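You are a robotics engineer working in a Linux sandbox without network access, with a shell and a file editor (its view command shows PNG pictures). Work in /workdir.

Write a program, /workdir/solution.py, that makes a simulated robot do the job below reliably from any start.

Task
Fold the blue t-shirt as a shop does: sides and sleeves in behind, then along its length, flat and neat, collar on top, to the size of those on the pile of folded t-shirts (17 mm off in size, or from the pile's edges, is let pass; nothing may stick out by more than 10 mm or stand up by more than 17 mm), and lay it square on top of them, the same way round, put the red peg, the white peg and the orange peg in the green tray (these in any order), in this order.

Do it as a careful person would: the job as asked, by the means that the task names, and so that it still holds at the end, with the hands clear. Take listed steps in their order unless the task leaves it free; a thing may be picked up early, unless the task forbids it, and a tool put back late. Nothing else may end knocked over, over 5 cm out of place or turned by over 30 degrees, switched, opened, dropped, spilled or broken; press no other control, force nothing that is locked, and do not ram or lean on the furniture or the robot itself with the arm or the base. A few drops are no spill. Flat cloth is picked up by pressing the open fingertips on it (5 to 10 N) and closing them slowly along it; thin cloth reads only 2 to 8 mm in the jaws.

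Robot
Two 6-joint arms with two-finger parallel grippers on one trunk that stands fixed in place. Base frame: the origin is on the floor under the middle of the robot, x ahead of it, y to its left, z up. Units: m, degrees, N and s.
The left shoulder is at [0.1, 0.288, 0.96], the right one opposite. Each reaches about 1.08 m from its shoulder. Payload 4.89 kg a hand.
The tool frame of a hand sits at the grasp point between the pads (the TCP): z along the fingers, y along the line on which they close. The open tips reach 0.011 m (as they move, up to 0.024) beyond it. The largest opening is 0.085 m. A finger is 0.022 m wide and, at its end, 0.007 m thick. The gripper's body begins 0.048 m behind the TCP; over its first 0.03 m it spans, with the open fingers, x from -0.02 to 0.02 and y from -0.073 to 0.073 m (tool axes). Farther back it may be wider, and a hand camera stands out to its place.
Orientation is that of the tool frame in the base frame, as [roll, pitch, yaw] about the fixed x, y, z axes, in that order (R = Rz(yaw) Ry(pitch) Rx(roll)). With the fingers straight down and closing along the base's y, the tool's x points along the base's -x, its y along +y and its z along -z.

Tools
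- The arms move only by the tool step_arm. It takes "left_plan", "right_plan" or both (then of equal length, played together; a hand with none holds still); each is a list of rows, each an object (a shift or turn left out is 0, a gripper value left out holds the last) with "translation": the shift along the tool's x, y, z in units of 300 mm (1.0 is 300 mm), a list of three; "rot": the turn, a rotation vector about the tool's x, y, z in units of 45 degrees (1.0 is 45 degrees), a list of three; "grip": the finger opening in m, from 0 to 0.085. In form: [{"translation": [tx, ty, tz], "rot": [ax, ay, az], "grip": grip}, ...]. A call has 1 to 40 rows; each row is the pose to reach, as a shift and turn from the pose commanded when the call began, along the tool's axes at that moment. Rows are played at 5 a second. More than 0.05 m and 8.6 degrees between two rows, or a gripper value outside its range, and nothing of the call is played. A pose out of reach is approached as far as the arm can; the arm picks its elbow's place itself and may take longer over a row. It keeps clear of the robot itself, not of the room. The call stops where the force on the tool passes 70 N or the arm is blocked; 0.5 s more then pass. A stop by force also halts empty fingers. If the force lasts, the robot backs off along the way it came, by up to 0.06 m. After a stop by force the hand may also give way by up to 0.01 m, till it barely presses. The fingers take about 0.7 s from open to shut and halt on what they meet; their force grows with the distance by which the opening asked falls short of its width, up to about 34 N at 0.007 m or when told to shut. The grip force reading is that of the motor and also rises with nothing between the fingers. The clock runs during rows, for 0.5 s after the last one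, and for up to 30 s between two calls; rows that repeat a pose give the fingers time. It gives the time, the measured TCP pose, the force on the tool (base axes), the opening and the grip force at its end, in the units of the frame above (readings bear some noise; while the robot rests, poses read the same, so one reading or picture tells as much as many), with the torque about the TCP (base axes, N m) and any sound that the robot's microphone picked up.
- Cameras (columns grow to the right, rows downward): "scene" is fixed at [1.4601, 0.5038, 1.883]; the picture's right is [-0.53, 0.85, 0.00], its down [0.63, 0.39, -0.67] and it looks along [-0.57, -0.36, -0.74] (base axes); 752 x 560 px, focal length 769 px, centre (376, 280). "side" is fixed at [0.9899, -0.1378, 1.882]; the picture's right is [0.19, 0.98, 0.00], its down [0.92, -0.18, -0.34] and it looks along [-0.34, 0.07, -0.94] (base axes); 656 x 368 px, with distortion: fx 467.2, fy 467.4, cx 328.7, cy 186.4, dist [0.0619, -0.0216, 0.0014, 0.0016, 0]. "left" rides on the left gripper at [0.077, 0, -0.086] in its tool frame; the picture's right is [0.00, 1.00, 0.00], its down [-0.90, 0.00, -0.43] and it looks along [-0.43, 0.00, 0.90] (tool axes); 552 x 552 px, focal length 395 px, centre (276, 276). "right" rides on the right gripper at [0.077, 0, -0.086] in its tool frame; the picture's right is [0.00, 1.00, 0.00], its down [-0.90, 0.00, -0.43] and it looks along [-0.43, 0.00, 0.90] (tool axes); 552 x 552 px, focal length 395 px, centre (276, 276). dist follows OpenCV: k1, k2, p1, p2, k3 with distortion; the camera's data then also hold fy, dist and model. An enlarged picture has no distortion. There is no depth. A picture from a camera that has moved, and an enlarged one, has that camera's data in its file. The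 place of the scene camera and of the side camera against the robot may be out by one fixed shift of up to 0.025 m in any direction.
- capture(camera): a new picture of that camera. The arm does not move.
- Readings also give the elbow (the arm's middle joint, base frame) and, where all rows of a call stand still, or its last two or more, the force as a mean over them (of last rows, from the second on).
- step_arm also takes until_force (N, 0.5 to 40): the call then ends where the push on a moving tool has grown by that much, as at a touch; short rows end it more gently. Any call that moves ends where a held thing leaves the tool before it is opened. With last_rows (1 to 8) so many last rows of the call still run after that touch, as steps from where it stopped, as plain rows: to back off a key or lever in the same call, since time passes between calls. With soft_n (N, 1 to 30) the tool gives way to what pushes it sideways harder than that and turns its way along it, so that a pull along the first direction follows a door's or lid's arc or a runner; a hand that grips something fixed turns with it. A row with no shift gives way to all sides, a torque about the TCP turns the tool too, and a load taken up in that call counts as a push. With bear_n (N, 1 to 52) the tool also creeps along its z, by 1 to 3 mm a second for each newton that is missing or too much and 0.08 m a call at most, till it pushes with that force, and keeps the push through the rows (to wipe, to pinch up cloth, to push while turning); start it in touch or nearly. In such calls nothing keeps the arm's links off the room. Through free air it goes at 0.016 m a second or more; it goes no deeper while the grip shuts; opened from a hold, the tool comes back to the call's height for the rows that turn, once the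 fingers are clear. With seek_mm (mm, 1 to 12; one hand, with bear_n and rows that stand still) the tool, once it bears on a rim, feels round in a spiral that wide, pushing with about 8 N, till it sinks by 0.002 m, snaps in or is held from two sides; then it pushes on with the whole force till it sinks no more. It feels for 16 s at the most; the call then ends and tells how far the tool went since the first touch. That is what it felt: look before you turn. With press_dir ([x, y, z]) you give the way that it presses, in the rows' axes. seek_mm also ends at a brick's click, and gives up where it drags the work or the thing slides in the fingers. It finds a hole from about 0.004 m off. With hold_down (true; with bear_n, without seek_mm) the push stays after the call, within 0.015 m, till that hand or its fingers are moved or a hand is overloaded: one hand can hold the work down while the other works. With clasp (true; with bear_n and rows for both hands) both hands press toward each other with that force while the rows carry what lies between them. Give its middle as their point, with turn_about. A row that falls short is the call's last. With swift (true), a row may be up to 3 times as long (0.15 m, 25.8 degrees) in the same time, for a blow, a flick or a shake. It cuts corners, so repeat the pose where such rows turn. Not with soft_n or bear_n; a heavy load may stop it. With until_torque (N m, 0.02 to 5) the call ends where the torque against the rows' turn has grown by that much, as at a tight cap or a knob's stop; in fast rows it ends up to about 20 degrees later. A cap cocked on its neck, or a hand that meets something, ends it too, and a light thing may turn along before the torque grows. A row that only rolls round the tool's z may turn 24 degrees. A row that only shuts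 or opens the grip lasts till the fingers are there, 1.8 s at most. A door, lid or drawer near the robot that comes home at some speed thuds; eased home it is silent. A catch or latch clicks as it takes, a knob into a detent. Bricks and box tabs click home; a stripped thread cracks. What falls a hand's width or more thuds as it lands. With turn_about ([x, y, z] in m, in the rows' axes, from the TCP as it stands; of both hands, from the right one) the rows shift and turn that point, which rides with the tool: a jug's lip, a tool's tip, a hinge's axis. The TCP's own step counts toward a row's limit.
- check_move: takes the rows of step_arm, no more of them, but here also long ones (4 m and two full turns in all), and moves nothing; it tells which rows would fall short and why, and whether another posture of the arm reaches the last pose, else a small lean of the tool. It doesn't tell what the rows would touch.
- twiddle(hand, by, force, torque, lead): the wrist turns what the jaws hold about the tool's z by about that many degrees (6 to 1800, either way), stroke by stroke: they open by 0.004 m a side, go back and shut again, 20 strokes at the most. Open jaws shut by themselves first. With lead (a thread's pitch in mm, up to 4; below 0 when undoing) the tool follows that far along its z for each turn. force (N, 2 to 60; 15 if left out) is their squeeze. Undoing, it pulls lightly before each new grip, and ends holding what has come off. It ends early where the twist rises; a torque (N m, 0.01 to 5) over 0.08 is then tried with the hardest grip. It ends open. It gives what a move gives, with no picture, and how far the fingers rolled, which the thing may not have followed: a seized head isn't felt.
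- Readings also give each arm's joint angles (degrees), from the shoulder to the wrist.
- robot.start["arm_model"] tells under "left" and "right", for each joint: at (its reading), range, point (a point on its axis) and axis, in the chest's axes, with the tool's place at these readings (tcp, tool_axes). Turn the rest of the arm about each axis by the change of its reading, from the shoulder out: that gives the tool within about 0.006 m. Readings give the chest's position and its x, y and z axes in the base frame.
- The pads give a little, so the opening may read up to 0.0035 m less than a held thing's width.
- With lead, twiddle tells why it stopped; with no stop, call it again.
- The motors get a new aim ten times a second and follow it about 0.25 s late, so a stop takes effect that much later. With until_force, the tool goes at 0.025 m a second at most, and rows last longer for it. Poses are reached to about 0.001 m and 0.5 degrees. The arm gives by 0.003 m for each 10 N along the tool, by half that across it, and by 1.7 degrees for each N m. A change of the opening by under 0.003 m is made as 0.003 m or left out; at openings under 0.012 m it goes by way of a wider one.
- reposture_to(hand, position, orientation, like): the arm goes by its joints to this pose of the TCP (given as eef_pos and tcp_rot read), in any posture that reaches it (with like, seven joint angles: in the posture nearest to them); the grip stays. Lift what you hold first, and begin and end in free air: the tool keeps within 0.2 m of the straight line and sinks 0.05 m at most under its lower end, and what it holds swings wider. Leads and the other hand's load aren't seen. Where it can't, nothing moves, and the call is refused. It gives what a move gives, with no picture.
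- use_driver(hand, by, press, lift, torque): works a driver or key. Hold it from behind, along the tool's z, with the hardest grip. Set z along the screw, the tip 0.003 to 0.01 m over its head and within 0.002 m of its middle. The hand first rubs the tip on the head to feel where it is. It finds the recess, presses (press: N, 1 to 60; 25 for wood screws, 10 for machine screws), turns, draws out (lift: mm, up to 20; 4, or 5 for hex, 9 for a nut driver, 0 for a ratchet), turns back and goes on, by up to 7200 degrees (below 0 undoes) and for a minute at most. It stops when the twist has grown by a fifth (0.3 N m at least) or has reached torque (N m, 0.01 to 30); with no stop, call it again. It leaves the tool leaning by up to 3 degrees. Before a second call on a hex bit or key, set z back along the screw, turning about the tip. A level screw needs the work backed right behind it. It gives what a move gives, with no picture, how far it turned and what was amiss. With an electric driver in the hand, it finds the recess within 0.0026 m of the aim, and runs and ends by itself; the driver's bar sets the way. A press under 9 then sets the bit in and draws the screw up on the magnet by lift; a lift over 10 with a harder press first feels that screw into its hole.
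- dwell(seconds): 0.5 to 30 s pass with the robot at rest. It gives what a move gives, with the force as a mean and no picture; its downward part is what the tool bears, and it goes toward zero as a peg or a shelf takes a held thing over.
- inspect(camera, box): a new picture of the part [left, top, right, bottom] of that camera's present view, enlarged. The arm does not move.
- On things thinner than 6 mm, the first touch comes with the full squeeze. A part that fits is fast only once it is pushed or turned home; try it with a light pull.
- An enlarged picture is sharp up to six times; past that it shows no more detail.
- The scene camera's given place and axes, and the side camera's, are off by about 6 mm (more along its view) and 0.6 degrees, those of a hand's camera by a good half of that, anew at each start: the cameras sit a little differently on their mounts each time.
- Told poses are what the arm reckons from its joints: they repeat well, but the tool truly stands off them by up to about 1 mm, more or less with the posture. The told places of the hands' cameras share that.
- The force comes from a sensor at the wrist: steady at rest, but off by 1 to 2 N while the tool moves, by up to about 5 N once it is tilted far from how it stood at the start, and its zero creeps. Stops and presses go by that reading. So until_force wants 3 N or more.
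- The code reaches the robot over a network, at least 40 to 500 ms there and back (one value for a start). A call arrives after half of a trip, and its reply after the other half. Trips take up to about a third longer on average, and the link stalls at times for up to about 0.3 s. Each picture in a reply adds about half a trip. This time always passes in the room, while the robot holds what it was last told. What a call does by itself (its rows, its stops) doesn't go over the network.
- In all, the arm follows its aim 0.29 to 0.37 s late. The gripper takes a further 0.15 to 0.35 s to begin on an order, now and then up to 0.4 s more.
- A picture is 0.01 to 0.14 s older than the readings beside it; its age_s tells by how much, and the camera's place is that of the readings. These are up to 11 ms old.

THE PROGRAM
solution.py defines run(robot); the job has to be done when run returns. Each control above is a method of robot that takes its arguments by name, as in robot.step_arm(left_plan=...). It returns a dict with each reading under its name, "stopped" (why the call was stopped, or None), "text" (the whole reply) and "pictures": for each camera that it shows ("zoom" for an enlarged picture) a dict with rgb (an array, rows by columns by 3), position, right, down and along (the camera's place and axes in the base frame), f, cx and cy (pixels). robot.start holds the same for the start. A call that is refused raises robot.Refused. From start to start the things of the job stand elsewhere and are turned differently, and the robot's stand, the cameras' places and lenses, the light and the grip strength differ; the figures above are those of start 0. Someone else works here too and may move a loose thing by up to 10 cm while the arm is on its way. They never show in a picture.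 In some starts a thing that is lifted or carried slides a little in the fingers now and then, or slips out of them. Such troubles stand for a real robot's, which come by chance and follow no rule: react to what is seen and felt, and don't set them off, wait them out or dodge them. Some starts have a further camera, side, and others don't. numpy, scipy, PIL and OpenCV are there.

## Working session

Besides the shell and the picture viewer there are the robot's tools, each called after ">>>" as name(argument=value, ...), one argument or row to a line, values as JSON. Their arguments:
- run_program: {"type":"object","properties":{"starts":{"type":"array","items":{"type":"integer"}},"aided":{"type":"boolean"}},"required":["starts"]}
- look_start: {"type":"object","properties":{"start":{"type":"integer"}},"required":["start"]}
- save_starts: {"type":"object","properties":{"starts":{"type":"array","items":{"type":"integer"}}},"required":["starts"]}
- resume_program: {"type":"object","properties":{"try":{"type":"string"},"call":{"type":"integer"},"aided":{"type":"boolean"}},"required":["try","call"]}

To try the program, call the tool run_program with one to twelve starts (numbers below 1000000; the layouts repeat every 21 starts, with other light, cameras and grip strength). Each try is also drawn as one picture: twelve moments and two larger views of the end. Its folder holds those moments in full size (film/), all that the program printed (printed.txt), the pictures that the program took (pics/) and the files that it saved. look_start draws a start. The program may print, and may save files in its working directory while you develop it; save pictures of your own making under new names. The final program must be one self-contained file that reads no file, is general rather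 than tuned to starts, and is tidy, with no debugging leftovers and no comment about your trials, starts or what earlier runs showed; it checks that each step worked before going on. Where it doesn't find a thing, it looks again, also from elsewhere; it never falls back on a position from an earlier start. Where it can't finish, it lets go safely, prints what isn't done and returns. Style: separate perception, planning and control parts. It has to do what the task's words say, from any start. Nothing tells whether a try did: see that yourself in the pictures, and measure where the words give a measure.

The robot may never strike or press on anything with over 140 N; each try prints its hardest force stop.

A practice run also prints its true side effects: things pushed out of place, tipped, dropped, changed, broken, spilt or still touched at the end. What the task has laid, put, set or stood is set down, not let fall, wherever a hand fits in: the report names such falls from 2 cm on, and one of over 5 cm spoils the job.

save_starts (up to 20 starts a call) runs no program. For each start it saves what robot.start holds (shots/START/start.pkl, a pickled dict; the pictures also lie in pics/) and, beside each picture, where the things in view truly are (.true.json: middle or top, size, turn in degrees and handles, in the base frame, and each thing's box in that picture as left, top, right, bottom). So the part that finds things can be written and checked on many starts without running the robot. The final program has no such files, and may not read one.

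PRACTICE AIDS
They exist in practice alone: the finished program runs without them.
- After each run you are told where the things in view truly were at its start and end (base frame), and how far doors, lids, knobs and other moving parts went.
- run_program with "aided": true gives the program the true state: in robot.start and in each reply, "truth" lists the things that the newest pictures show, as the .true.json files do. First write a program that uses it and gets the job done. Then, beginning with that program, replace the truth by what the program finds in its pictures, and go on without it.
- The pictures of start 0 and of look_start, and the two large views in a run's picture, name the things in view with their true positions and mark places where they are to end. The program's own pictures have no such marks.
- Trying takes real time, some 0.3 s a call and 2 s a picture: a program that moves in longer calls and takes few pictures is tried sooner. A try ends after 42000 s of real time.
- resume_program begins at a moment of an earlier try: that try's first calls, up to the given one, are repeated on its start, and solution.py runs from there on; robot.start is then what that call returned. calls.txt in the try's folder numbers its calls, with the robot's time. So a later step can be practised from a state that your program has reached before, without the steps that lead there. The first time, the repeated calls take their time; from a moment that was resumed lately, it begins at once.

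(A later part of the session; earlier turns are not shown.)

```bash
cd /workdir && cat src/a_geo.py src/b_see.py
```

```text
"""Folds a t-shirt onto a pile of folded ones and puts three pegs into a tray."""
import itertools

import cv2
import numpy as np
from scipy import ndimage, optimize
from scipy.spatial.transform import Rotation


class Trouble(Exception):
    """A step did not work."""


# ---------------------------------------------------------------------------
# Geometry and arm model
#
# A pose is [x, y, z, yaw, lean_x, lean_y], placed at the ends of the pads.  At
# yaw 0 and no lean the fingers point down and close along y, with the camera
# towards the robot.  The lean is the level direction in which the fingers are
# swung, times the angle.
# ---------------------------------------------------------------------------

HANDS = ("left", "right")
OTHER = {"left": "right", "right": "left"}
SIDE = {"left": 1, "right": -1}
SHOULDER = {hand: np.array([0.06, 0.42 * SIDE[hand], 0.96]) for hand in HANDS}
PAD_END = 0.02
WRIST_OFFSET, WRIST_LINK, TOOL_LENGTH, ARM_LENGTH = 0.134, 0.1, 0.242 + PAD_END, 0.812
CAMERA_PLACE = np.array([0.077, 0.0, -0.086 - PAD_END])
SIGHT_PITCH = 12
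DOWN = np.diag([-1.0, 1.0, -1.0])


def wrap(angle, period=360):
    return (angle + period / 2) % period - period / 2


def unit(angle):
    return np.array([np.cos(np.radians(angle)), np.sin(np.radians(angle))])


def heading(vector):
    return np.degrees(np.arctan2(vector[1], vector[0]))


def norm(vector):
    return float(np.linalg.norm(vector))


def turned(vector):
    """The rotation matrix of a rotation vector in degrees."""
    return cv2.Rodrigues(np.radians(np.asarray(vector, float)))[0]


def angle_between(first, second):
    return np.degrees(np.arccos(np.clip((np.sum(first * second) - 1) / 2, -1, 1)))


def pose(xy, z, yaw, lean=(0, 0)):
    return np.array([xy[0], xy[1], z, yaw, lean[0], lean[1]], float)


def shifted(q, xy=(0, 0), z=0.0):
    return q + pose(xy, z, 0)


def at_height(q, z):
    return pose(q, z, q[3], q[4:])


def axes(q):
    return turned([q[5], -q[4], 0]) @ turned([0, 0, q[3]]) @ DOWN


def tcp(q):
    return q[:3] - PAD_END * axes(q)[:, 2]


def pose_from_axes(place, matrix, yaw_near):
    fingers = matrix[:, 2]
    lean = np.degrees(np.arccos(np.clip(-fingers[2], -1, 1))) * unit(heading(fingers))
    upright = turned([-lean[1], lean[0], 0]) @ matrix @ DOWN
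    return pose(place, place[2], yaw_near + wrap(heading(upright[:, 0]) - yaw_near), lean)


def outward(hand, point):
    return heading(np.asarray(point[:2]) - SHOULDER[hand][:2])


def reachable(hand, q, margin=0.0):
    matrix = axes(q)
    wrist = q[:3] - TOOL_LENGTH * matrix[:, 2] - SHOULDER[hand]
    offset = -SIDE[hand] * WRIST_OFFSET
    pan = np.arctan2(wrist[1], wrist[0]) - np.arcsin(np.clip(offset / norm(wrist[:2]), -1, 1))
    normal = np.array([-np.sin(pan), np.cos(pan), 0])
    link = np.cross(matrix[:, 2], normal)
    bend = norm(link)
    link /= bend
    roll = np.degrees(np.arctan2(matrix[:, 1] @ link, -matrix[:, 0] @ link))
    stretch = norm(wrist - WRIST_LINK * link - offset * normal)
    return 0.25 < stretch < ARM_LENGTH - margin and abs(roll) < 172 and bend > 0.34


def within_reach(hand, q):
    """The pose, leant outward as far as the arm needs to get there, or else drawn in."""
    away = unit(outward(hand, q))
    needed = 70 * away - q[4:]

    def eased(share):
        return q + pose(-0.2 * max(share - 1, 0) * away, 0, 0, min(share, 1) * needed)

    if reachable(hand, q):
        return q
    low, high = 0.0, next((share for share in np.arange(0.1, 2, 0.1) if reachable(hand, eased(share))), 0.0)
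    for _ in range(5):
        middle = (low + high) / 2
        low, high = (low, middle) if reachable(hand, eased(middle)) else (middle, high)
    return eased(high)


def tip_length(opening):
    """How far the fingertips reach beyond the TCP."""
    return np.interp(opening, [0, 0.012, 0.025, 0.04, 0.055, 0.07, 0.085],
                     [0.0237, 0.0242, 0.0237, 0.0223, 0.0198, 0.0159, 0.0108])


def tips_at(xy, z, yaw, lean=(0, 0), opening=0.0):
    """The pose with the middle of the fingertips over xy and their lowest edge at z."""
    q = pose(xy, z, yaw, lean)
    matrix = axes(q)
    q[:3] -= (tip_length(opening) - PAD_END) * matrix[:, 2]
    q[2] += 0.011 * abs(matrix[2, 0]) + (opening / 2 + 0.007) * abs(matrix[2, 1])
    return q


def look_pose(hand, target, distance, yaw):
    """The pose from which the camera sees the target clear of the fingers, as steeply as the arm allows."""
    away = unit(outward(hand, target))
    for angle in range(0, 60, 2):
        swing = turned(angle * np.array([away[1], -away[0], 0]))
        matrix = swing @ axes(pose((0, 0), 0, yaw, -SIGHT_PITCH * unit(yaw)))
        place = np.asarray(target) + distance * swing[:, 2] - matrix @ CAMERA_PLACE
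        q = pose_from_axes(place, matrix, yaw)
        if reachable(hand, q, 0.01):
            break
    return q


# ---------------------------------------------------------------------------
# Perception: pictures and outlines
# ---------------------------------------------------------------------------

WOOD_TINT = np.array([0.22, -0.65])


class View:
    """A hand camera's picture with its place in the base frame."""

    def __init__(self, picture, gains=1.0):
        self.rgb = np.clip(picture["rgb"] * gains, 0, 255).astype(np.uint8)
        self.place = np.array(picture["position"])
        self.axes = np.array([picture["right"], picture["down"], picture["along"]])
        self.focal = picture["f"]
        self.centre = np.array([picture["cx"], picture["cy"]])

    def project(self, points):
        local = (np.asarray(points) - self.place) @ self.axes.T
        return self.centre + self.focal * local[..., :2] / np.maximum(local[..., 2:], 1e-6)

    def pixels(self):
        return np.dstack(np.indices(self.rgb.shape[:2])[::-1])

    def rays(self, pixels):
        flat = (np.asarray(pixels, float) - self.centre) / self.focal
        return np.concatenate([flat, np.ones_like(flat[..., :1])], -1) @ self.axes

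    def on_plane(self, pixels, z):
        rays = self.rays(pixels)
        return (self.place + rays * (z - self.place[2]) / rays[..., 2:])[..., :2]

    def clear(self):
        """The pixels that the open fingers leave free."""
        across, down = np.moveaxis((self.pixels() - self.centre) / self.focal, -1, 0)
        return ~((np.abs(across) > 0.3) & (down > 0.12)) & (down < 0.66)


class Plan:
    """Views redrawn from above on a level plane; rows run along x, columns along y."""

    def __init__(self, views, centre, z, half=0.36, step=0.002):
        self.z, self.step = z, step
        self.corner = np.asarray(centre[:2]) - half
        shape = tuple((2 * np.ones(2) * half / step).astype(int))
        self.xy = self.corner + step * np.moveaxis(np.indices(shape), 0, -1)
        self.rgb, nearest = np.zeros(shape + (3,), np.uint8), np.full(shape, np.inf)
        for view in views:
            pixels = view.project(np.dstack([self.xy, np.full(shape, z)])).clip(-9, 9999).astype(np.float32)
            seen = cv2.remap(view.clear().astype(np.uint8), pixels, None, cv2.INTER_NEAREST) > 0
            distance = np.where(seen, np.linalg.norm(self.xy - view.place[:2], axis=-1), np.inf)
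            better = distance < nearest
            self.rgb[better] = cv2.remap(view.rgb, pixels, None, cv2.INTER_LINEAR,
                                         borderMode=cv2.BORDER_REPLICATE)[better]
            nearest[better] = distance[better]
        self.seen = np.isfinite(nearest)

    def sample(self, layer, points):
        cells = (np.asarray(points) - self.corner) / self.step
        return ndimage.map_coordinates(layer.astype(np.float32), np.moveaxis(cells, -1, 0), order=1, mode="nearest")

    def distance(self, mask):
        """Signed distance from the mask's outline, positive outside."""
        outside, inside = ndimage.distance_transform_edt(~mask), ndimage.distance_transform_edt(mask)
        return self.step * np.where(mask, 0.5 - inside, outside - 0.5)

    def area(self, mask):
        return mask.sum() * self.step ** 2

    def tidied(self, mask, operation, radius):
        width = 2 * max(1, round(radius / self.step)) + 1
        disc = cv2.getStructuringElement(cv2.MORPH_ELLIPSE, (width, width))
        return cv2.morphologyEx(mask.astype(np.uint8), operation, disc) > 0


def channels(rgb):
    return np.moveaxis(cv2.GaussianBlur(rgb, (0, 0), 0.7).astype(np.float32), -1, 0)


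def tints(rgb):
    """Redness and blueness against green, measured from those of wood, and the brightness; all logarithms."""
    red, green, blue = np.log(channels(rgb) + 2)
    return red - green - WOOD_TINT[0], blue - green - WOOD_TINT[1], green


def white_balance(pictures):
    """The gains that give the table top its usual tint in the pictures of one camera."""
    samples = np.vstack([np.dstack(tints(picture["rgb"])[:2])[::4, ::4].reshape(-1, 2) for picture in pictures])
    cast = np.zeros(2)
    for width in (0.2, 0.15, 0.12, 0.1, 0.08, 0.08, 0.08):
        weights = np.exp(-np.sum(((samples - cast) / width) ** 2, axis=1)) + 1e-12
        cast = weights @ samples / weights.sum()
    return np.exp([-cast[0], 0, -cast[1]])


def largest(mask):
    labels, count = ndimage.label(mask)
    if count == 0:
        return mask
    return labels == 1 + np.argmax(np.bincount(labels.ravel())[1:])


def is_blue(rgb):
    red, green, blue = channels(rgb)
    return (blue > 1.25 * red + 4) & (blue > 1.03 * green + 2)


def colour_mask(plan, colour):
    """Orange is told from wood by its hue, which a sheen does not change."""
    redness, blueness, light = tints(plan.rgb)
    wood = plan.seen & (np.hypot(redness, blueness) < 0.15)
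    light = light - np.median(light[wood] if wood.any() else light)
    red, green, blue = channels(plan.rgb)
    hue, strong = (green - blue) / np.maximum(red - blue, 1), red - blue > 0.4 * red + 4
    clipped = red > 0.96 * red.max()
    return plan.seen & {
        "wood": (np.abs(redness) < 0.15) & (redness + blueness < 0.14) & (blueness > -0.4) & (light > -1.2),
        "red": (redness > 0.55) & (blueness > -0.3),
        "orange": strong & (hue > 0.23) & (hue < np.where(clipped, 0.6, 0.48)) & (light > -1),
        "green": (redness < -0.3) & (blueness < 0.5),
        "white": (blueness > 0.3) & (np.abs(redness + 0.18) < 0.2) & (light > -0.1)}[colour]


class Frame:
    """Axes on the table: an origin, the heading of `down`, and the side to which `across` points."""

    def __init__(self, origin, angle, side=1):
        self.origin, self.angle, self.side = np.asarray(origin[:2], float), angle, side
        self.down, self.across = unit(angle), side * unit(angle + 90)

    def place(self, points):
        return self.origin + np.asarray(points) @ np.array([self.across, self.down])

    def local(self, points):
        return (np.asarray(points) - self.origin) @ np.array([self.across, self.down]).T


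class Box(Frame):
    """A rectangle lying level: its middle, the heading of its length, and [width, length]."""

    def __init__(self, centre, angle, size):
        super().__init__(centre, angle)
        self.size = np.asarray(size, float)

    @classmethod
    def around(cls, points):
        centre, size, angle = cv2.minAreaRect(np.float32(points) * 1000)
        angle += 90 * (size[1] > size[0])
        return cls(np.array(centre) / 1000, wrap(angle, 180), np.sort(size) / 1000)

    def moved(self, centre, angle=None):
        return Box(centre, self.angle if angle is None else angle, self.size)

    def corners(self):
        return self.place(np.array([[1, -1], [1, 1], [-1, 1], [-1, -1]]) * self.size / 2)

    def gap(self, points):
        """How far points lie outside; negative inside."""
        beyond = np.abs(self.local(points)) - self.size / 2
        return np.linalg.norm(np.maximum(beyond, 0), axis=-1) + np.minimum(beyond.max(-1), 0)

    def low(self):
        return self.corners().min(0)

    def high(self):
        return self.corners().max(0)


def outline(corners, side=1, spacing=0.006):
    """Points along a line of corners, with their outward normals; side -1 mirrors them."""
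    points, normals = [], []
    for start, end in zip(np.array(corners[:-1]), np.array(corners[1:])):
        count = max(1, round(norm(end - start) / spacing))
        along = (end - start) / norm(end - start)
        points += [start + (end - start) * (k + 0.5) / count for k in range(count)]
        normals += [(along[1], -along[0])] * count
    return np.hstack([points, normals]) * [side, 1, side, 1]


def mirrored(half):
    return np.vstack([outline(half), outline(half, -1)])


def match_outline(plan, layer, model, sides, angles, margin):
    """The frame in which the layer is most raised just inside the model outline, and by how much."""
    nearest_seen = ndimage.distance_transform_edt(~plan.seen, return_distances=False, return_indices=True)
    coarse = cv2.GaussianBlur(layer.astype(np.float32)[tuple(nearest_seen)], (0, 0), margin / 2 / plan.step)[::2, ::2]
    step, middle = 2 * plan.step, model[:, :2].mean(0)
    radius = int((np.linalg.norm(model[:, :2] - middle, axis=1).max() + margin) / step) + 2
    best = (None, -np.inf)
    for side in sides:
        for angle in angles:
            frame = Frame((0, 0), angle, side)
            kernel = np.zeros((2 * radius + 1,) * 2, np.float32)
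            for sign in (1, -1):
                cells = frame.place(model[:, :2] - middle - sign * margin * model[:, 2:]) / step
                np.add.at(kernel, tuple(np.round(cells).astype(int).T + radius), sign / len(model))
            score = cv2.filter2D(coarse, -1, kernel, borderType=cv2.BORDER_REPLICATE)
            cell = np.array(np.unravel_index(np.argmax(score), score.shape))
            if score.max() > best[1]:
                best = (Frame(plan.corner + step * cell - frame.place(middle), angle, side), score.max())
    return best


def fit_outline(plan, mask, model, sides=(1,), angles=range(0, 360, 4)):
    """The frame in which the model outline best follows the mask's, and the share of it that does."""
    frame, distance = match_outline(plan, mask, model, sides, angles, 0.008)[0], plan.distance(mask)

    def adjusted(change):
        return Frame(frame.origin + change[:2], frame.angle + 300 * change[2], frame.side)

    def misses(change):
        return plan.sample(distance, adjusted(change - 1).place(model[:, :2]))

    change = optimize.least_squares(misses, np.ones(3), loss="cauchy", f_scale=0.004, x_scale=0.01, diff_step=5e-4).x
    return adjusted(change - 1), float(np.mean(np.abs(misses(change)) < 0.008))


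# ---------------------------------------------------------------------------
# Perception: the table and the rigid things on it
# ---------------------------------------------------------------------------

PEG_SIZE, PEG_HEIGHT = (0.019, 0.096), 0.016
TRAY_SIZE, TRAY_HEIGHT = (0.11, 0.15), 0.035
PILE_SIZE, PILE_HEIGHT = (0.189, 0.229), 0.042
BASKET_SIZE, BASKET_HEIGHT = (0.24, 0.29), 0.07


def find_table(plan):
    """The table top, whose edges run along x and y."""
    wood = colour_mask(plan, "wood") - 0.35 * plan.seen - 0.05
    spans = [slice(None), slice(None)]
    for axis in (1, 0, 1, 0):
        sums = np.r_[0, np.cumsum(np.moveaxis(wood, axis, 0)[:, spans[1 - axis]].sum(1))]
        end = np.argmax(sums - np.minimum.accumulate(sums))
        spans[axis] = slice(np.argmin(sums[:end + 1]), end)
    low, high = (plan.corner + plan.step * (np.array([getattr(span, end) for span in spans]) - 0.5)
                 for end in ("start", "stop"))
    return Box((low + high) / 2, 90, high - low)


def find_patch(plan, mask):
    """The middle of the mask's largest patch, or None if it is no more than a speck."""
    mask = largest(plan.tidied(plan.tidied(mask, cv2.MORPH_OPEN, 0.004), cv2.MORPH_CLOSE, 0.02))
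    return plan.xy[mask].mean(0) if plan.area(mask) > 0.006 else None


def find_box(plan, mask, size, slack):
    """The patch of the mask that is nearest to a rectangle of that size, and how far off it is in slacks."""
    labels, _ = ndimage.label(ndimage.binary_fill_holes(mask))
    best = (None, 1.0)
    for label in 1 + np.flatnonzero(np.bincount(labels.ravel())[1:] * plan.step ** 2 > 0.3 * np.prod(size)):
        box = Box.around(plan.xy[labels == label])
        miss = norm((box.size - size) / slack)
        if miss < best[1]:
            best = (box, miss)
    return best


def find_tray(plan, allowed):
    return find_box(plan, plan.tidied(colour_mask(plan, "green") & allowed, cv2.MORPH_CLOSE, 0.005), TRAY_SIZE, 0.04)


def find_peg(plan, allowed, colour):
    mask = plan.tidied(colour_mask(plan, colour) & allowed, cv2.MORPH_CLOSE, 0.004)
    return find_box(plan, plan.tidied(mask, cv2.MORPH_OPEN, 0.002), PEG_SIZE, np.array([0.016, 0.03]))


def folded_half(width, length):
    """Half the outline of a folded t-shirt, from its neck."""
    return [(0, 0.013), (0.052, 0), (width / 2, 0.016), (width / 2, length), (0, length)]


def find_pile(plan, allowed, topped=False, angles=range(0, 360, 4)):
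    """The pile, with or without the blue t-shirt on it; the box's `down` points away from the collar."""
    mask = (colour_mask(plan, "red") | topped & is_blue(plan.rgb)) & allowed
    mask = ndimage.binary_fill_holes(largest(plan.tidied(mask, cv2.MORPH_CLOSE, 0.004)))
    if plan.area(mask) < 0.4 * np.prod(PILE_SIZE):
        return None, 1.0
    frame, share = fit_outline(plan, mask, mirrored(folded_half(0.178, 0.216)), (1,), angles)
    box = Box(frame.place([0, 0.103]), frame.angle % 360, PILE_SIZE)
    return (box if share > 0.6 else None), 1 - share


def find_basket(plan, allowed):
    """The basket, which is redder and rougher than the table."""
    redness, _, light = tints(plan.rgb)
    blur = 0.003 / plan.step
    roughness = ndimage.gaussian_filter(np.abs(light - ndimage.gaussian_filter(light, blur)), blur)
    wicker = (np.clip(redness, 0, 0.15) + np.clip(3 * roughness, 0, 0.15)) * allowed
    width, length = BASKET_SIZE
    half = [(0, 0), (width / 2 - 0.015, 0), (width / 2, 0.015), (width / 2, length - 0.015),
            (width / 2 - 0.015, length), (0, length)]
    frame, contrast = match_outline(plan, wicker, mirrored(half), (1,), range(-90, 90, 2), 0.006)
    return (Box(frame.place([0, length / 2]), frame.angle, BASKET_SIZE) if contrast > 0.07 else None), 1 - contrast


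# ---------------------------------------------------------------------------
# Perception: the t-shirt
# ---------------------------------------------------------------------------

class Cut:
    """The outline of one half of the t-shirt as (across, down) from the middle of its top."""
    NECK = np.array([0.0, 0.015])
    COLLAR = np.array([0.055, 0.0])
    SHOULDER = np.array([0.132, 0.045])
    CUFF_TOP = np.array([0.245, 0.115])
    CUFF_LOW = np.array([0.19, 0.195])
    ARMPIT = np.array([0.155, 0.178])
    HEM = np.array([0.155, 0.42])
    HEM_MIDDLE = np.array([0.0, 0.42])
    HALF = [NECK, COLLAR, SHOULDER, CUFF_TOP, CUFF_LOW, ARMPIT, HEM, HEM_MIDDLE]


DIAGONAL = np.vstack([outline(Cut.HALF[:6] + [(Cut.ARMPIT + Cut.HEM) / 2]), outline(Cut.HALF[:3], -1)])
SPREAD = np.vstack([outline(Cut.HALF), outline(Cut.HALF[:2] + [(0.09, 0.02)], -1),
                    outline([(0.09, Cut.HEM[1]), Cut.HEM_MIDDLE], -1)])


class Cloth:
    """The t-shirt as it lies in a plan."""

    def __init__(self, plan, allowed):
        self.plan, self.frame, self.share = plan, None, 0.0
        self.blue = plan.tidied(is_blue(plan.rgb) & plan.seen & allowed, cv2.MORPH_OPEN, 0.002)
        self.mask = ndimage.binary_fill_holes(largest(self.blue))
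        self.points = plan.xy[self.mask]
        self.whole = not (ndimage.binary_dilation(self.mask, iterations=3) & ~ndimage.binary_erosion(plan.seen)).any()

    def fit(self, model, sides=(1, -1), angles=range(0, 360, 4)):
        self.frame, self.share = fit_outline(self.plan, self.mask, model, sides, angles)
        log('   fit', self.frame.origin, round(self.frame.angle, 1), self.frame.side, round(self.share, 2))  #dev
        return self.share

    def tip(self, direction):
        """The end of the cloth that reaches farthest that way, and the heading from it into the cloth."""
        reach = self.points @ direction
        distance = np.linalg.norm(self.points - self.points[np.argmax(reach)], axis=1)
        end = self.points[(reach > reach.max() - 0.004) & (distance < 0.015)].mean(0)
        near = self.points[np.linalg.norm(self.points - end, axis=1) < 0.035]
        return end, heading(near.mean(0) - end)

    def edge(self, through, direction, width=0.012):
        """Where a line leaves the cloth; all in the fitted frame."""
        direction = np.asarray(direction) / norm(direction)
        local = self.frame.local(self.points) - through
        band = local[np.abs(local @ [direction[1], -direction[0]]) < width] @ direction
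        if len(band) < 20:
            raise Trouble("the t-shirt does not lie as expected")
        return through + direction * (np.sort(band)[-int(width / self.plan.step)] + self.plan.step / 2)

    def side(self, sign, downs):
        """How far across the cloth's edge lies on that side, at each distance down."""
        return np.array([self.edge([0, down], [sign, 0])[0] for down in downs])

    def length(self):
        return self.edge([0, 0.1], [0, 1], 0.05)[1]

    def hem_corner(self):
        hem = self.edge([0.11, 0.3], [0, 1])[1]
        return np.array([self.side(1, [hem - 0.025])[0], hem])

    def collar_side(self):
        return -1 if self.frame.down[1] > 0 else 1

    def is_open(self):
        """Whether the fitted side lies away from the robot, with its hem corner in place."""
        corner = self.frame.place(Cut.HEM - 0.012)
        return self.frame.across[0] > 0.8 and self.plan.sample(self.mask, [corner])[0] > 0.5 and norm(
            self.hem_corner() - Cut.HEM) < 0.03

    def shows_print(self):
        inner = self.plan.tidied(self.mask, cv2.MORPH_ERODE, 0.01)
        light = self.plan.rgb.max(-1)
        printed = inner & ~self.blue & (light > 0.7 * np.median(light[self.mask]))
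        return self.plan.area(self.plan.tidied(printed, cv2.MORPH_OPEN, 0.002)) > 0.0005


def angles_near(angle, spread=30):
    return np.arange(angle - spread, angle + spread + 1, 3)


def hanging_mask(view):
    """The t-shirt in a view from the side, where shade and light from the table may turn it grey."""
    red, green, blue = channels(cv2.GaussianBlur(view.rgb, (0, 0), 1.2))
    grey = (green < 0.5 * np.percentile(green, 75)) & (blue + 3 > 0.8 * np.maximum(red, green))
    sure = ndimage.binary_opening(is_blue(view.rgb) & view.clear(), iterations=2)
    likely = ndimage.binary_opening((sure | grey) & view.clear(), iterations=3)
    seed = sure & largest(likely & ndimage.binary_dilation(sure, iterations=12))
    return ndimage.binary_fill_holes(ndimage.binary_dilation(seed, iterations=90, mask=likely))


def lowest_point(views):
    """The lowest tip of the hanging t-shirt and the level way from it into the cloth above; None if it is not seen.

    The lowest plane through both cameras that touches the cloth does so at the same point in both pictures.
    """
    masks = [hanging_mask(view) for view in views]
    if min(mask.sum() for mask in masks) < 500:
        return None
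    base = views[1].place - views[0].place
    ahead = np.cross(base, [0, 0, 1])
    up = np.cross(ahead, base)
    sights = []
    for view, mask in zip(views, masks):
        rays = view.rays(view.pixels()[mask])
        sights.append(rays[np.argsort(rays @ up / np.abs(rays @ ahead))[:12]].mean(0))
    depths = np.linalg.lstsq(np.stack([sights[0], -sights[1]], 1), base, rcond=None)[0]
    first, second = (view.place + depth * sight for view, depth, sight in zip(views, depths, sights))
    if norm(first - second) > 0.012 or not 0.12 < depths.min() <= depths.max() < 0.55:
        return None
    tip, span = (first + second) / 2, np.arange(-0.04, 0.041, 0.002)
    offsets = np.stack(np.meshgrid(span, span, [0.02]), -1).reshape(-1, 3)
    offsets = offsets[np.linalg.norm(offsets, axis=1) < 0.045]
    for view, mask in zip(views, masks):
        offsets = offsets[ndimage.map_coordinates(mask, view.project(tip + offsets).T[::-1], order=0)]
    return tip, offsets[:, :2].sum(0) / max(len(offsets), 1)


def relief(views, box, z):
    """Places inside a box, and how high the cloth lies there above z, by matching its grain in two views."""
    heights, costs = np.arange(-0.005, 0.06, 0.001), []
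    for height in heights:
        grains = []
        for view in views:
            plan = Plan([view], box.origin, z + height, 0.15, 0.001)
            light = np.log(plan.rgb.sum(-1, dtype=np.float32) + 10)
            grain = cv2.GaussianBlur(light, (0, 0), 0.8) - cv2.GaussianBlur(light, (0, 0), 4)
            grains.append(grain / np.sqrt(cv2.GaussianBlur(grain ** 2, (0, 0), 5) + 1e-5))
        costs.append(cv2.GaussianBlur((grains[0] - grains[1]) ** 2, (0, 0), 5)[::3, ::3])
    places = plan.xy[::3, ::3]
    inside = box.gap(places) < -0.012
    return places[inside], ndimage.median_filter(heights[np.argmin(costs, 0)], 5)[inside]
```

```bash
cd /workdir && cat src/c_plan.py src/d_arm.py
```

```text
# ---------------------------------------------------------------------------
# Planning
# ---------------------------------------------------------------------------

OPEN = 0.085
BEND_RADIUS = 0.15
SPLAY = 24


def rest_pose(hand):
    return pose([0.48, 0.55 * SIDE[hand]], 1.05, 20 * SIDE[hand])


def level_pose(hand, xy, z, yaw, opening, least=0, spare=0):
    """Both fingertips on one level, leaning along the yaw as little as the reach allows; None if out of reach.

    The lean is less where it brings the camera down, unless there is room to spare under it.
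    """
    sign = np.sign(least) or np.sign(unit(yaw) @ unit(outward(hand, xy)))
    for tilt in range(abs(least), (27 if sign > 0 else 37) + spare, 2):
        q = tips_at(xy, z, yaw, sign * tilt * unit(yaw), opening)
        if reachable(hand, q, 0.004) and reachable(hand, shifted(q, z=0.03), 0.001):
            return q
    return None


def pinch_pose(hand, xy, z, closing, yaw_near, opening, least=0, spare=0):
    """The pose that closes along a heading, or as nearly so as the reach allows."""
    for off in sorted(range(-90, 90, 5), key=abs):
        q = level_pose(hand, xy, z, yaw_near + wrap(closing + off - 90 - yaw_near, 180), opening, least, spare)
        if q is not None:
            if off: log('   pinch off', hand, off, xy, least)  #dev
            return q
    raise Trouble("a part of the t-shirt lies out of reach")


def hang_pose(hand, point, lean=None):
    """A hand that points away from its shoulder, the flatter the higher it is."""
    away = outward(hand, point)
    return pose(point, point[2], away, (lean or np.interp(point[2], [0.9, 1.35], [30, 70])) * unit(away))


def side_look_pose(hand, target, turn):
    """A view of a hanging tip from a little above."""
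    away = outward(hand, target) - SIDE[hand] * turn
    q = pose((0, 0), 0, away, 56 * unit(away))
    q[:3] = target - np.r_[0.3 * unit(away), -0.075] - axes(q) @ CAMERA_PLACE
    return q


def catch_pose(hand, tip, inward):
    """Nearly level fingers round a hanging tip, pointing along the cloth if it spreads to one side."""
    away = outward(hand, tip)
    turn = SIDE[hand] * wrap(away - heading(inward)) if norm(inward) > 0.012 else 0
    away -= SIDE[hand] * np.clip(turn, -15, 50)
    q = pose(tip[:2] + inward * min(1, 0.008 / (norm(inward) + 1e-6)), tip[2] + 0.018, away, 70 * unit(away))
    q[:3] += 0.016 * axes(q)[:, 2]
    return q


def pair(x, y, z, half, lean, edgewise):
    """Both hands side by side, holding a sheet that hangs across the robot; edgewise, their pads lie in it."""
    poses = {}
    for hand in HANDS:
        across = y + SIDE[hand] * half
        farthest = SHOULDER[hand][0] + np.sqrt(1.06 ** 2 - (across - SHOULDER[hand][1]) ** 2)
        point = np.array([min(x, farthest), across, z])
        poses[hand] = pose(point, z, 90 * SIDE[hand], (lean, 0)) if edgewise else hang_pose(hand, point, lean)
    return poses


def arc(start, end, z, yaw, lean):
    """Poses that turn a flap over from the start pose to a point, ending at that height, yaw and lean."""
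    way = end - start[:2]
    return [pose(start[:2] + way * (1 - unit(180 * share)[0]) / 2,
                 start[2] + (z - start[2]) * share + 0.45 * norm(way) * unit(180 * share)[1],
                 start[3] + (yaw - start[3]) * share, start[4:] + (lean - start[4:]) * share ** 1.5)
            for share in (0.11, 0.28, 0.5, 0.72, 0.86, 1)]


def in_line(ways, far):
    """The ways of two hands, one behind the other, with the near one leaning clear of the far one's camera."""
    outer = [within_reach(far, q) for q in ways[far]]
    inner = [np.r_[q[:4], max(q[4], other[4] + SPLAY), q[5]] for q, other in zip(ways[OTHER[far]], outer)]
    return {far: outer, OTHER[far]: inner}


def swing(top, bottom, holder, goal, angle):
    """Ways that tilt the line between an upper and a lower hand by an angle while its middle goes to the goal."""
    half, ways = norm(top - bottom) / 2 - 0.02, {hand: [] for hand in HANDS}
    for share in (0.25, 0.5, 0.75, 1):
        middle = (top + bottom) / 2 * (1 - share) + share * np.array(goal)
        up, sideways = half * unit(share * angle)
        ways[holder].append(hang_pose(holder, middle + [0, SIDE[holder] * sideways, up]))
        ways[OTHER[holder]].append(hang_pose(OTHER[holder], middle - [0, SIDE[holder] * sideways, up]))
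    return ways


def through(*stations):
    return {hand: [station[hand] for station in stations] for hand in stations[0]}


def by_side(points):
    return dict(zip(HANDS, sorted(points, key=lambda point: -point[1])))


def grasp_poses(hand, boxes, z, opening):
    """Poses that hold a rod across its middle at each box, all with the same lean; None if out of reach."""
    yaws = [outward(hand, box.origin) + wrap(box.angle - outward(hand, box.origin), 180) for box in boxes]
    for lean in (0, 12, 24):
        poses = [tips_at(box.origin, z, yaw, lean * unit(yaw), opening) for box, yaw in zip(boxes, yaws)]
        if all(reachable(hand, q, 0.004) and reachable(hand, shifted(q, z=0.07), 0.004) for q in poses):
            return poses
    return None


def blended(boxes, spacing=0.04):
    """Boxes at short steps along a route of boxes."""
    route = [boxes[0]]
    for goal in boxes[1:]:
        start = route[-1]
        way, turn = goal.origin - start.origin, wrap(goal.angle - start.angle)
        count = int(max(norm(way) / spacing, abs(turn) / 10)) + 1
        route += [start.moved(start.origin + way * k / count, start.angle + turn * k / count)
                  for k in range(1, count + 1)]
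    return route


def drag_poses(hand, boxes, z):
    """Poses of open fingertips that ride on the middle of a box along its route; None if out of reach."""
    route = blended(boxes)
    start = outward(hand, route[0].origin) - (route[-1].angle + route[0].angle) / 2
    for offset in (0, 20, -20, 40, -40, 60, -60):
        poses = [level_pose(hand, box.origin, z, start + offset + box.angle, OPEN) for box in route]
        if all(q is not None for q in poses):
            return poses
    return None


def rim_poses(hand, boxes, z):
    """Poses that hold a box by its left wall along its route, all with the same lean; None if out of reach."""
    for lean in range(10, 50, 3):
        poses = [tips_at(box.place([box.size[0] / 2 - 0.005, -0.06]), z, box.angle, lean * unit(box.angle))
                 for box in blended(boxes)]
        if all(reachable(hand, q, 0.004) and reachable(hand, shifted(q, z=0.05)) for q in poses):
            return poses
    return None


def clearance(box, obstacles):
    return min(min(other.gap(box.corners()).min(), box.gap(other.corners()).min()) for other in obstacles)


def pushed(box, direction, first, turn, last):
    """The box after a straight, a bend and another straight, pushed `direction` from its own heading."""
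    start, end = box.angle + direction, box.angle + direction + turn
    bend = np.sign(turn) * BEND_RADIUS * (unit(start + 90) - unit(end + 90))
    return box.moved(box.origin + first * unit(start) + bend + last * unit(end), box.angle + turn)


def push_poses(hand, route, direction, z):
    """Poses of open fingertips on the trailing face of a box, from a little behind it; None if out of reach."""
    reach = route[0].size[int(direction % 180 == 0)] / 2 + 0.011
    flip = 180 * round((outward(hand, route[0].origin) - direction - (route[0].angle + route[-1].angle) / 2) / 180)
    poses = []
    for box, lead in zip([route[0]] + route, [0.02] + [0] * len(route)):
        ahead = box.angle + direction
        poses.append(level_pose(hand, box.origin - (reach + lead) * unit(ahead), z, ahead + flip, OPEN,
                                -10 if flip % 360 else 10))
        if poses[-1] is None:
            return None
    return poses


def feasible_push(box, push, obstacles, top, z):
    """A hand, its poses and the outcome of a push; None if something is in the way or no hand reaches."""
    direction, first, turn, _ = push
    bend = [pushed(box, direction, first, part, 0) for part in np.linspace(0, turn, 1 + int(abs(turn)) // 10)]
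    route, margin = blended([box, *bend, pushed(box, *push)]), min(0.018, clearance(box, obstacles) - 0.002)
    if all(clearance(step, obstacles) > margin and top.gap(step.origin) < -0.09 for step in route):
        for hand in ("right", "left"):
            poses = push_poses(hand, route, direction, z)
            if poses and all(clearance(Box(q, q[3], (0.1, 0.022)), obstacles) > 0.008 for q in poses):
                return hand, poses, route[-1]
    return None


def plan_push(box, home, *room):
    """The first of the one or two pushes that bring a box nearest to its home."""
    def run_in(start, direction, first, turn):
        bent = pushed(start, direction, first, turn, 0)
        return max((home.origin - bent.origin) @ unit(bent.angle + direction), 0)

    def miss(end):
        return norm(end.origin - home.origin) + 0.004 * max(abs(wrap(end.angle - home.angle)) - 12, 0)

    options = []
    for direction, first, turn in itertools.product((0, 90, 180, 270), np.arange(0, 0.3, 0.015), range(-100, 101, 10)):
        for last in np.unique(np.maximum(run_in(box, direction, first, turn) - np.array([0, 0.06, 1]), 0)):
            push = (direction, first, turn, last)
            end, effort = pushed(box, *push), 0.03 * (first + last) + 0.0001 * abs(turn)
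            if norm(end.origin - box.origin) > 0.01 and miss(end) < 0.25:
                options.append((miss(end) + effort, [push]))
                rest = wrap(home.angle - end.angle)
                rest -= np.clip(rest, -10, 10)
                for way in {direction, 180}:
                    second = (way, 0, rest, run_in(end, way, 0, rest))
                    options.append((miss(pushed(end, *second)) + effort + 0.012 + 0.1 * second[3], [push, second]))
    for _, pushes in sorted(options):
        if len(pushes) == 1 or feasible_push(pushed(box, *pushes[0]), pushes[1], *room):
            found = feasible_push(box, pushes[0], *room)
            if found:
                return found
    raise Trouble("no way was found to push the pile")


def parking_spot(peg, lane, zone, obstacles, tray, top):
    """A place for a peg at the table's near edge, outside the zone and rather not beyond the tray."""
    spots = [Box([lane, y], 0, PEG_SIZE) for y in np.arange(top.low()[1] + 0.04, top.high()[1] - 0.035, 0.005)]

    def cost(spot):
        y = spot.origin[1]
        crowding = max(0.03 - clearance(spot, obstacles), 0) + 0.2 * max(min(y - zone[0], zone[1] - y) + 0.04, 0)
        return 500 * crowding + (y < tray.origin[1]) + abs(y - peg.origin[1]) + 0.3 * abs(y - tray.origin[1])

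    return min(spots, key=cost)


# ---------------------------------------------------------------------------
# Control
# ---------------------------------------------------------------------------

CREEP, SLOW, STEADY, QUICK = (0.005, 2), (0.02, 5), (0.045, 8), (0.09, 20)
ARM_GIVE = 0.0003


class Arms:
    """Both arms with their cameras, moved through waypoints; a pace is the most metres and degrees in a row."""

    def __init__(self, robot):
        self.robot, self.reply = robot, robot.start
        self.q = {hand: self.measured(hand, outward(hand, robot.start[hand + "_eef_pos"])) for hand in HANDS}
        self.gains = dict.fromkeys(HANDS, 1.0)
        self.asked = dict.fromkeys(HANDS, OPEN)

    def measured(self, hand, yaw_near):
        matrix = Rotation.from_euler("xyz", self.reply[hand + "_tcp_rot"], degrees=True).as_matrix()
        return pose_from_axes(self.reply[hand + "_eef_pos"] + PAD_END * matrix[:, 2], matrix, yaw_near)

    def opening(self, hand):
        return self.reply[hand + "_gripper_width"]

    def holds(self, hand):
        """Whether the hand was told to close and has something between its fingers."""
        return self.asked[hand] < 0.02 and self.opening(hand) > self.asked[hand] + 0.0011

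    def force(self, hand):
        return np.array(self.reply[hand + "_wrist_force"])

    def picture(self, hand):
        return self.robot.capture(camera=hand)["pictures"][hand]

    def look(self, hand):
        return View(self.picture(hand), self.gains[hand])

    def play(self, tracks, grip=None, **options):
        """Plays one pose a row for each hand; tells whether the rows ran to their end."""
        self.asked.update(grip or {})
        for first in range(0, len(next(iter(tracks.values()))), 40):
            rows = {hand: track[first:first + 40] for hand, track in tracks.items()}
            plans = {hand + "_plan": self.plan(hand, rows[hand], (grip or {}).get(hand)) for hand in rows}
            try:
                self.reply = self.robot.step_arm(**plans, **options)
            except self.robot.Refused as refusal:
                raise Trouble(f"a move was refused: {refusal}") from refusal
            reached = {hand: self.measured(hand, (rows[hand][-1][3] + self.q[hand][3]) / 2) for hand in rows}
            complete = not self.reply["stopped"] and all(
                norm(q[:3] - rows[hand][-1][:3]) < 0.02 and angle_between(axes(q), axes(rows[hand][-1])) < 6
                for hand, q in reached.items())
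            for hand, q in reached.items():
                drifted = norm(q[:3] - rows[hand][-1][:3]) > 0.004 and norm(self.force(hand)) < 7
                self.q[hand] = q if drifted or not complete or "bear_n" in options else np.array(rows[hand][-1])
            if not complete:
                if not self.reply["stopped"]: log('   SHORT', self.reply["text"][:400])  #dev
                return False
        return True

    def plan(self, hand, track, opening):
        start, matrix = tcp(self.q[hand]), axes(self.q[hand])
        return [{"translation": (matrix.T @ (tcp(q) - start) / 0.3).tolist(),
                 "rot": (Rotation.from_matrix(matrix.T @ axes(q)).as_rotvec(degrees=True) / 45).tolist(),
                 **({} if opening is None else {"grip": float(opening)})} for q in track]

    def move(self, ways, pace=QUICK, grip=None, gentle=False, rest=0, **options):
        """Moves each named hand through its waypoints, all in step; tells whether they got there."""
        tracks, cost = {}, 1e-4
        for hand, way in ways.items():
            corners = np.vstack([self.q[hand], way])
            where = np.linspace(0, len(corners) - 1, 10 * len(corners) - 9)
            dense = np.stack([np.interp(where, np.arange(len(corners)), column) for column in corners.T], 1)
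            track = np.array([dense[0]] + [within_reach(hand, q) for q in dense[1:]])
            matrices = [axes(q) for q in track]
            turns = [angle_between(*pair) for pair in zip(matrices[:-1], matrices[1:])]
            steps = np.linalg.norm(np.diff([tcp(q) for q in track], axis=0), axis=1)
            tracks[hand], cost = track, np.maximum(cost, np.maximum(steps / pace[0], np.array(turns) / pace[1]))
        progress = np.r_[0, np.cumsum(cost)]
        count = int(np.ceil(progress[-1] * (1.7 if gentle else 1)))
        share = np.arange(1, count + 1) / count
        if gentle:
            share -= 0.7 * np.sin(2 * np.pi * share) / (2 * np.pi)
        share = np.r_[share, np.ones(rest)] * progress[-1]
        if pace[0] > STEADY[0]:
            options["swift"] = True
        return self.play({hand: np.stack([np.interp(share, progress, column) for column in track.T], 1)
                          for hand, track in tracks.items()}, grip, **options)

    def travel(self, goals, clear, grip=None):
        """Goes to the goals by way of the height `clear` or above; hands close together part sideways."""
        def raised(poses):
            close = len(poses) == 2 and norm(poses["left"][:3] - poses["right"][:3]) < 0.22
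            return {hand: shifted(q, [0, 0.12 * SIDE[hand] * close], max(clear - q[2], 0)) for hand, q in poses.items()}

        if not self.move(through(raised({hand: self.q[hand] for hand in goals}), raised(goals), goals), QUICK, grip):
            raise Trouble(f"an arm was stopped on its way: {self.reply['stopped']}")

    def grip(self, openings):
        for _ in range(2):
            if self.play({hand: [self.q[hand]] for hand in openings}, openings):
                break

    def lower(self, goals, force=10):
        """Goes slowly to the goals; tells whether nothing was in the way."""
        return self.move(goals, SLOW, until_force=force)

    def lift(self, hands, height, grip=None):
        """Raises the hands and takes their poses anew, since pressing leaves them off their aim."""
        self.move({hand: shifted(self.q[hand], z=height) for hand in hands}, STEADY, grip, rest=1)
        self.q.update({hand: self.measured(hand, self.q[hand][3]) for hand in hands})

    def feel_height(self, hand, depth):
        """Lowers the hand till it touches; gives the height of its pose at the first touch."""
        free = self.force(hand)[2]
        if self.move({hand: shifted(self.q[hand], z=-depth)}, (0.003, 2), until_force=4):
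            raise Trouble("no surface was felt")
        return self.measured(hand, 0)[2] + 0.3 * ARM_GIVE * (self.force(hand)[2] - free)
```

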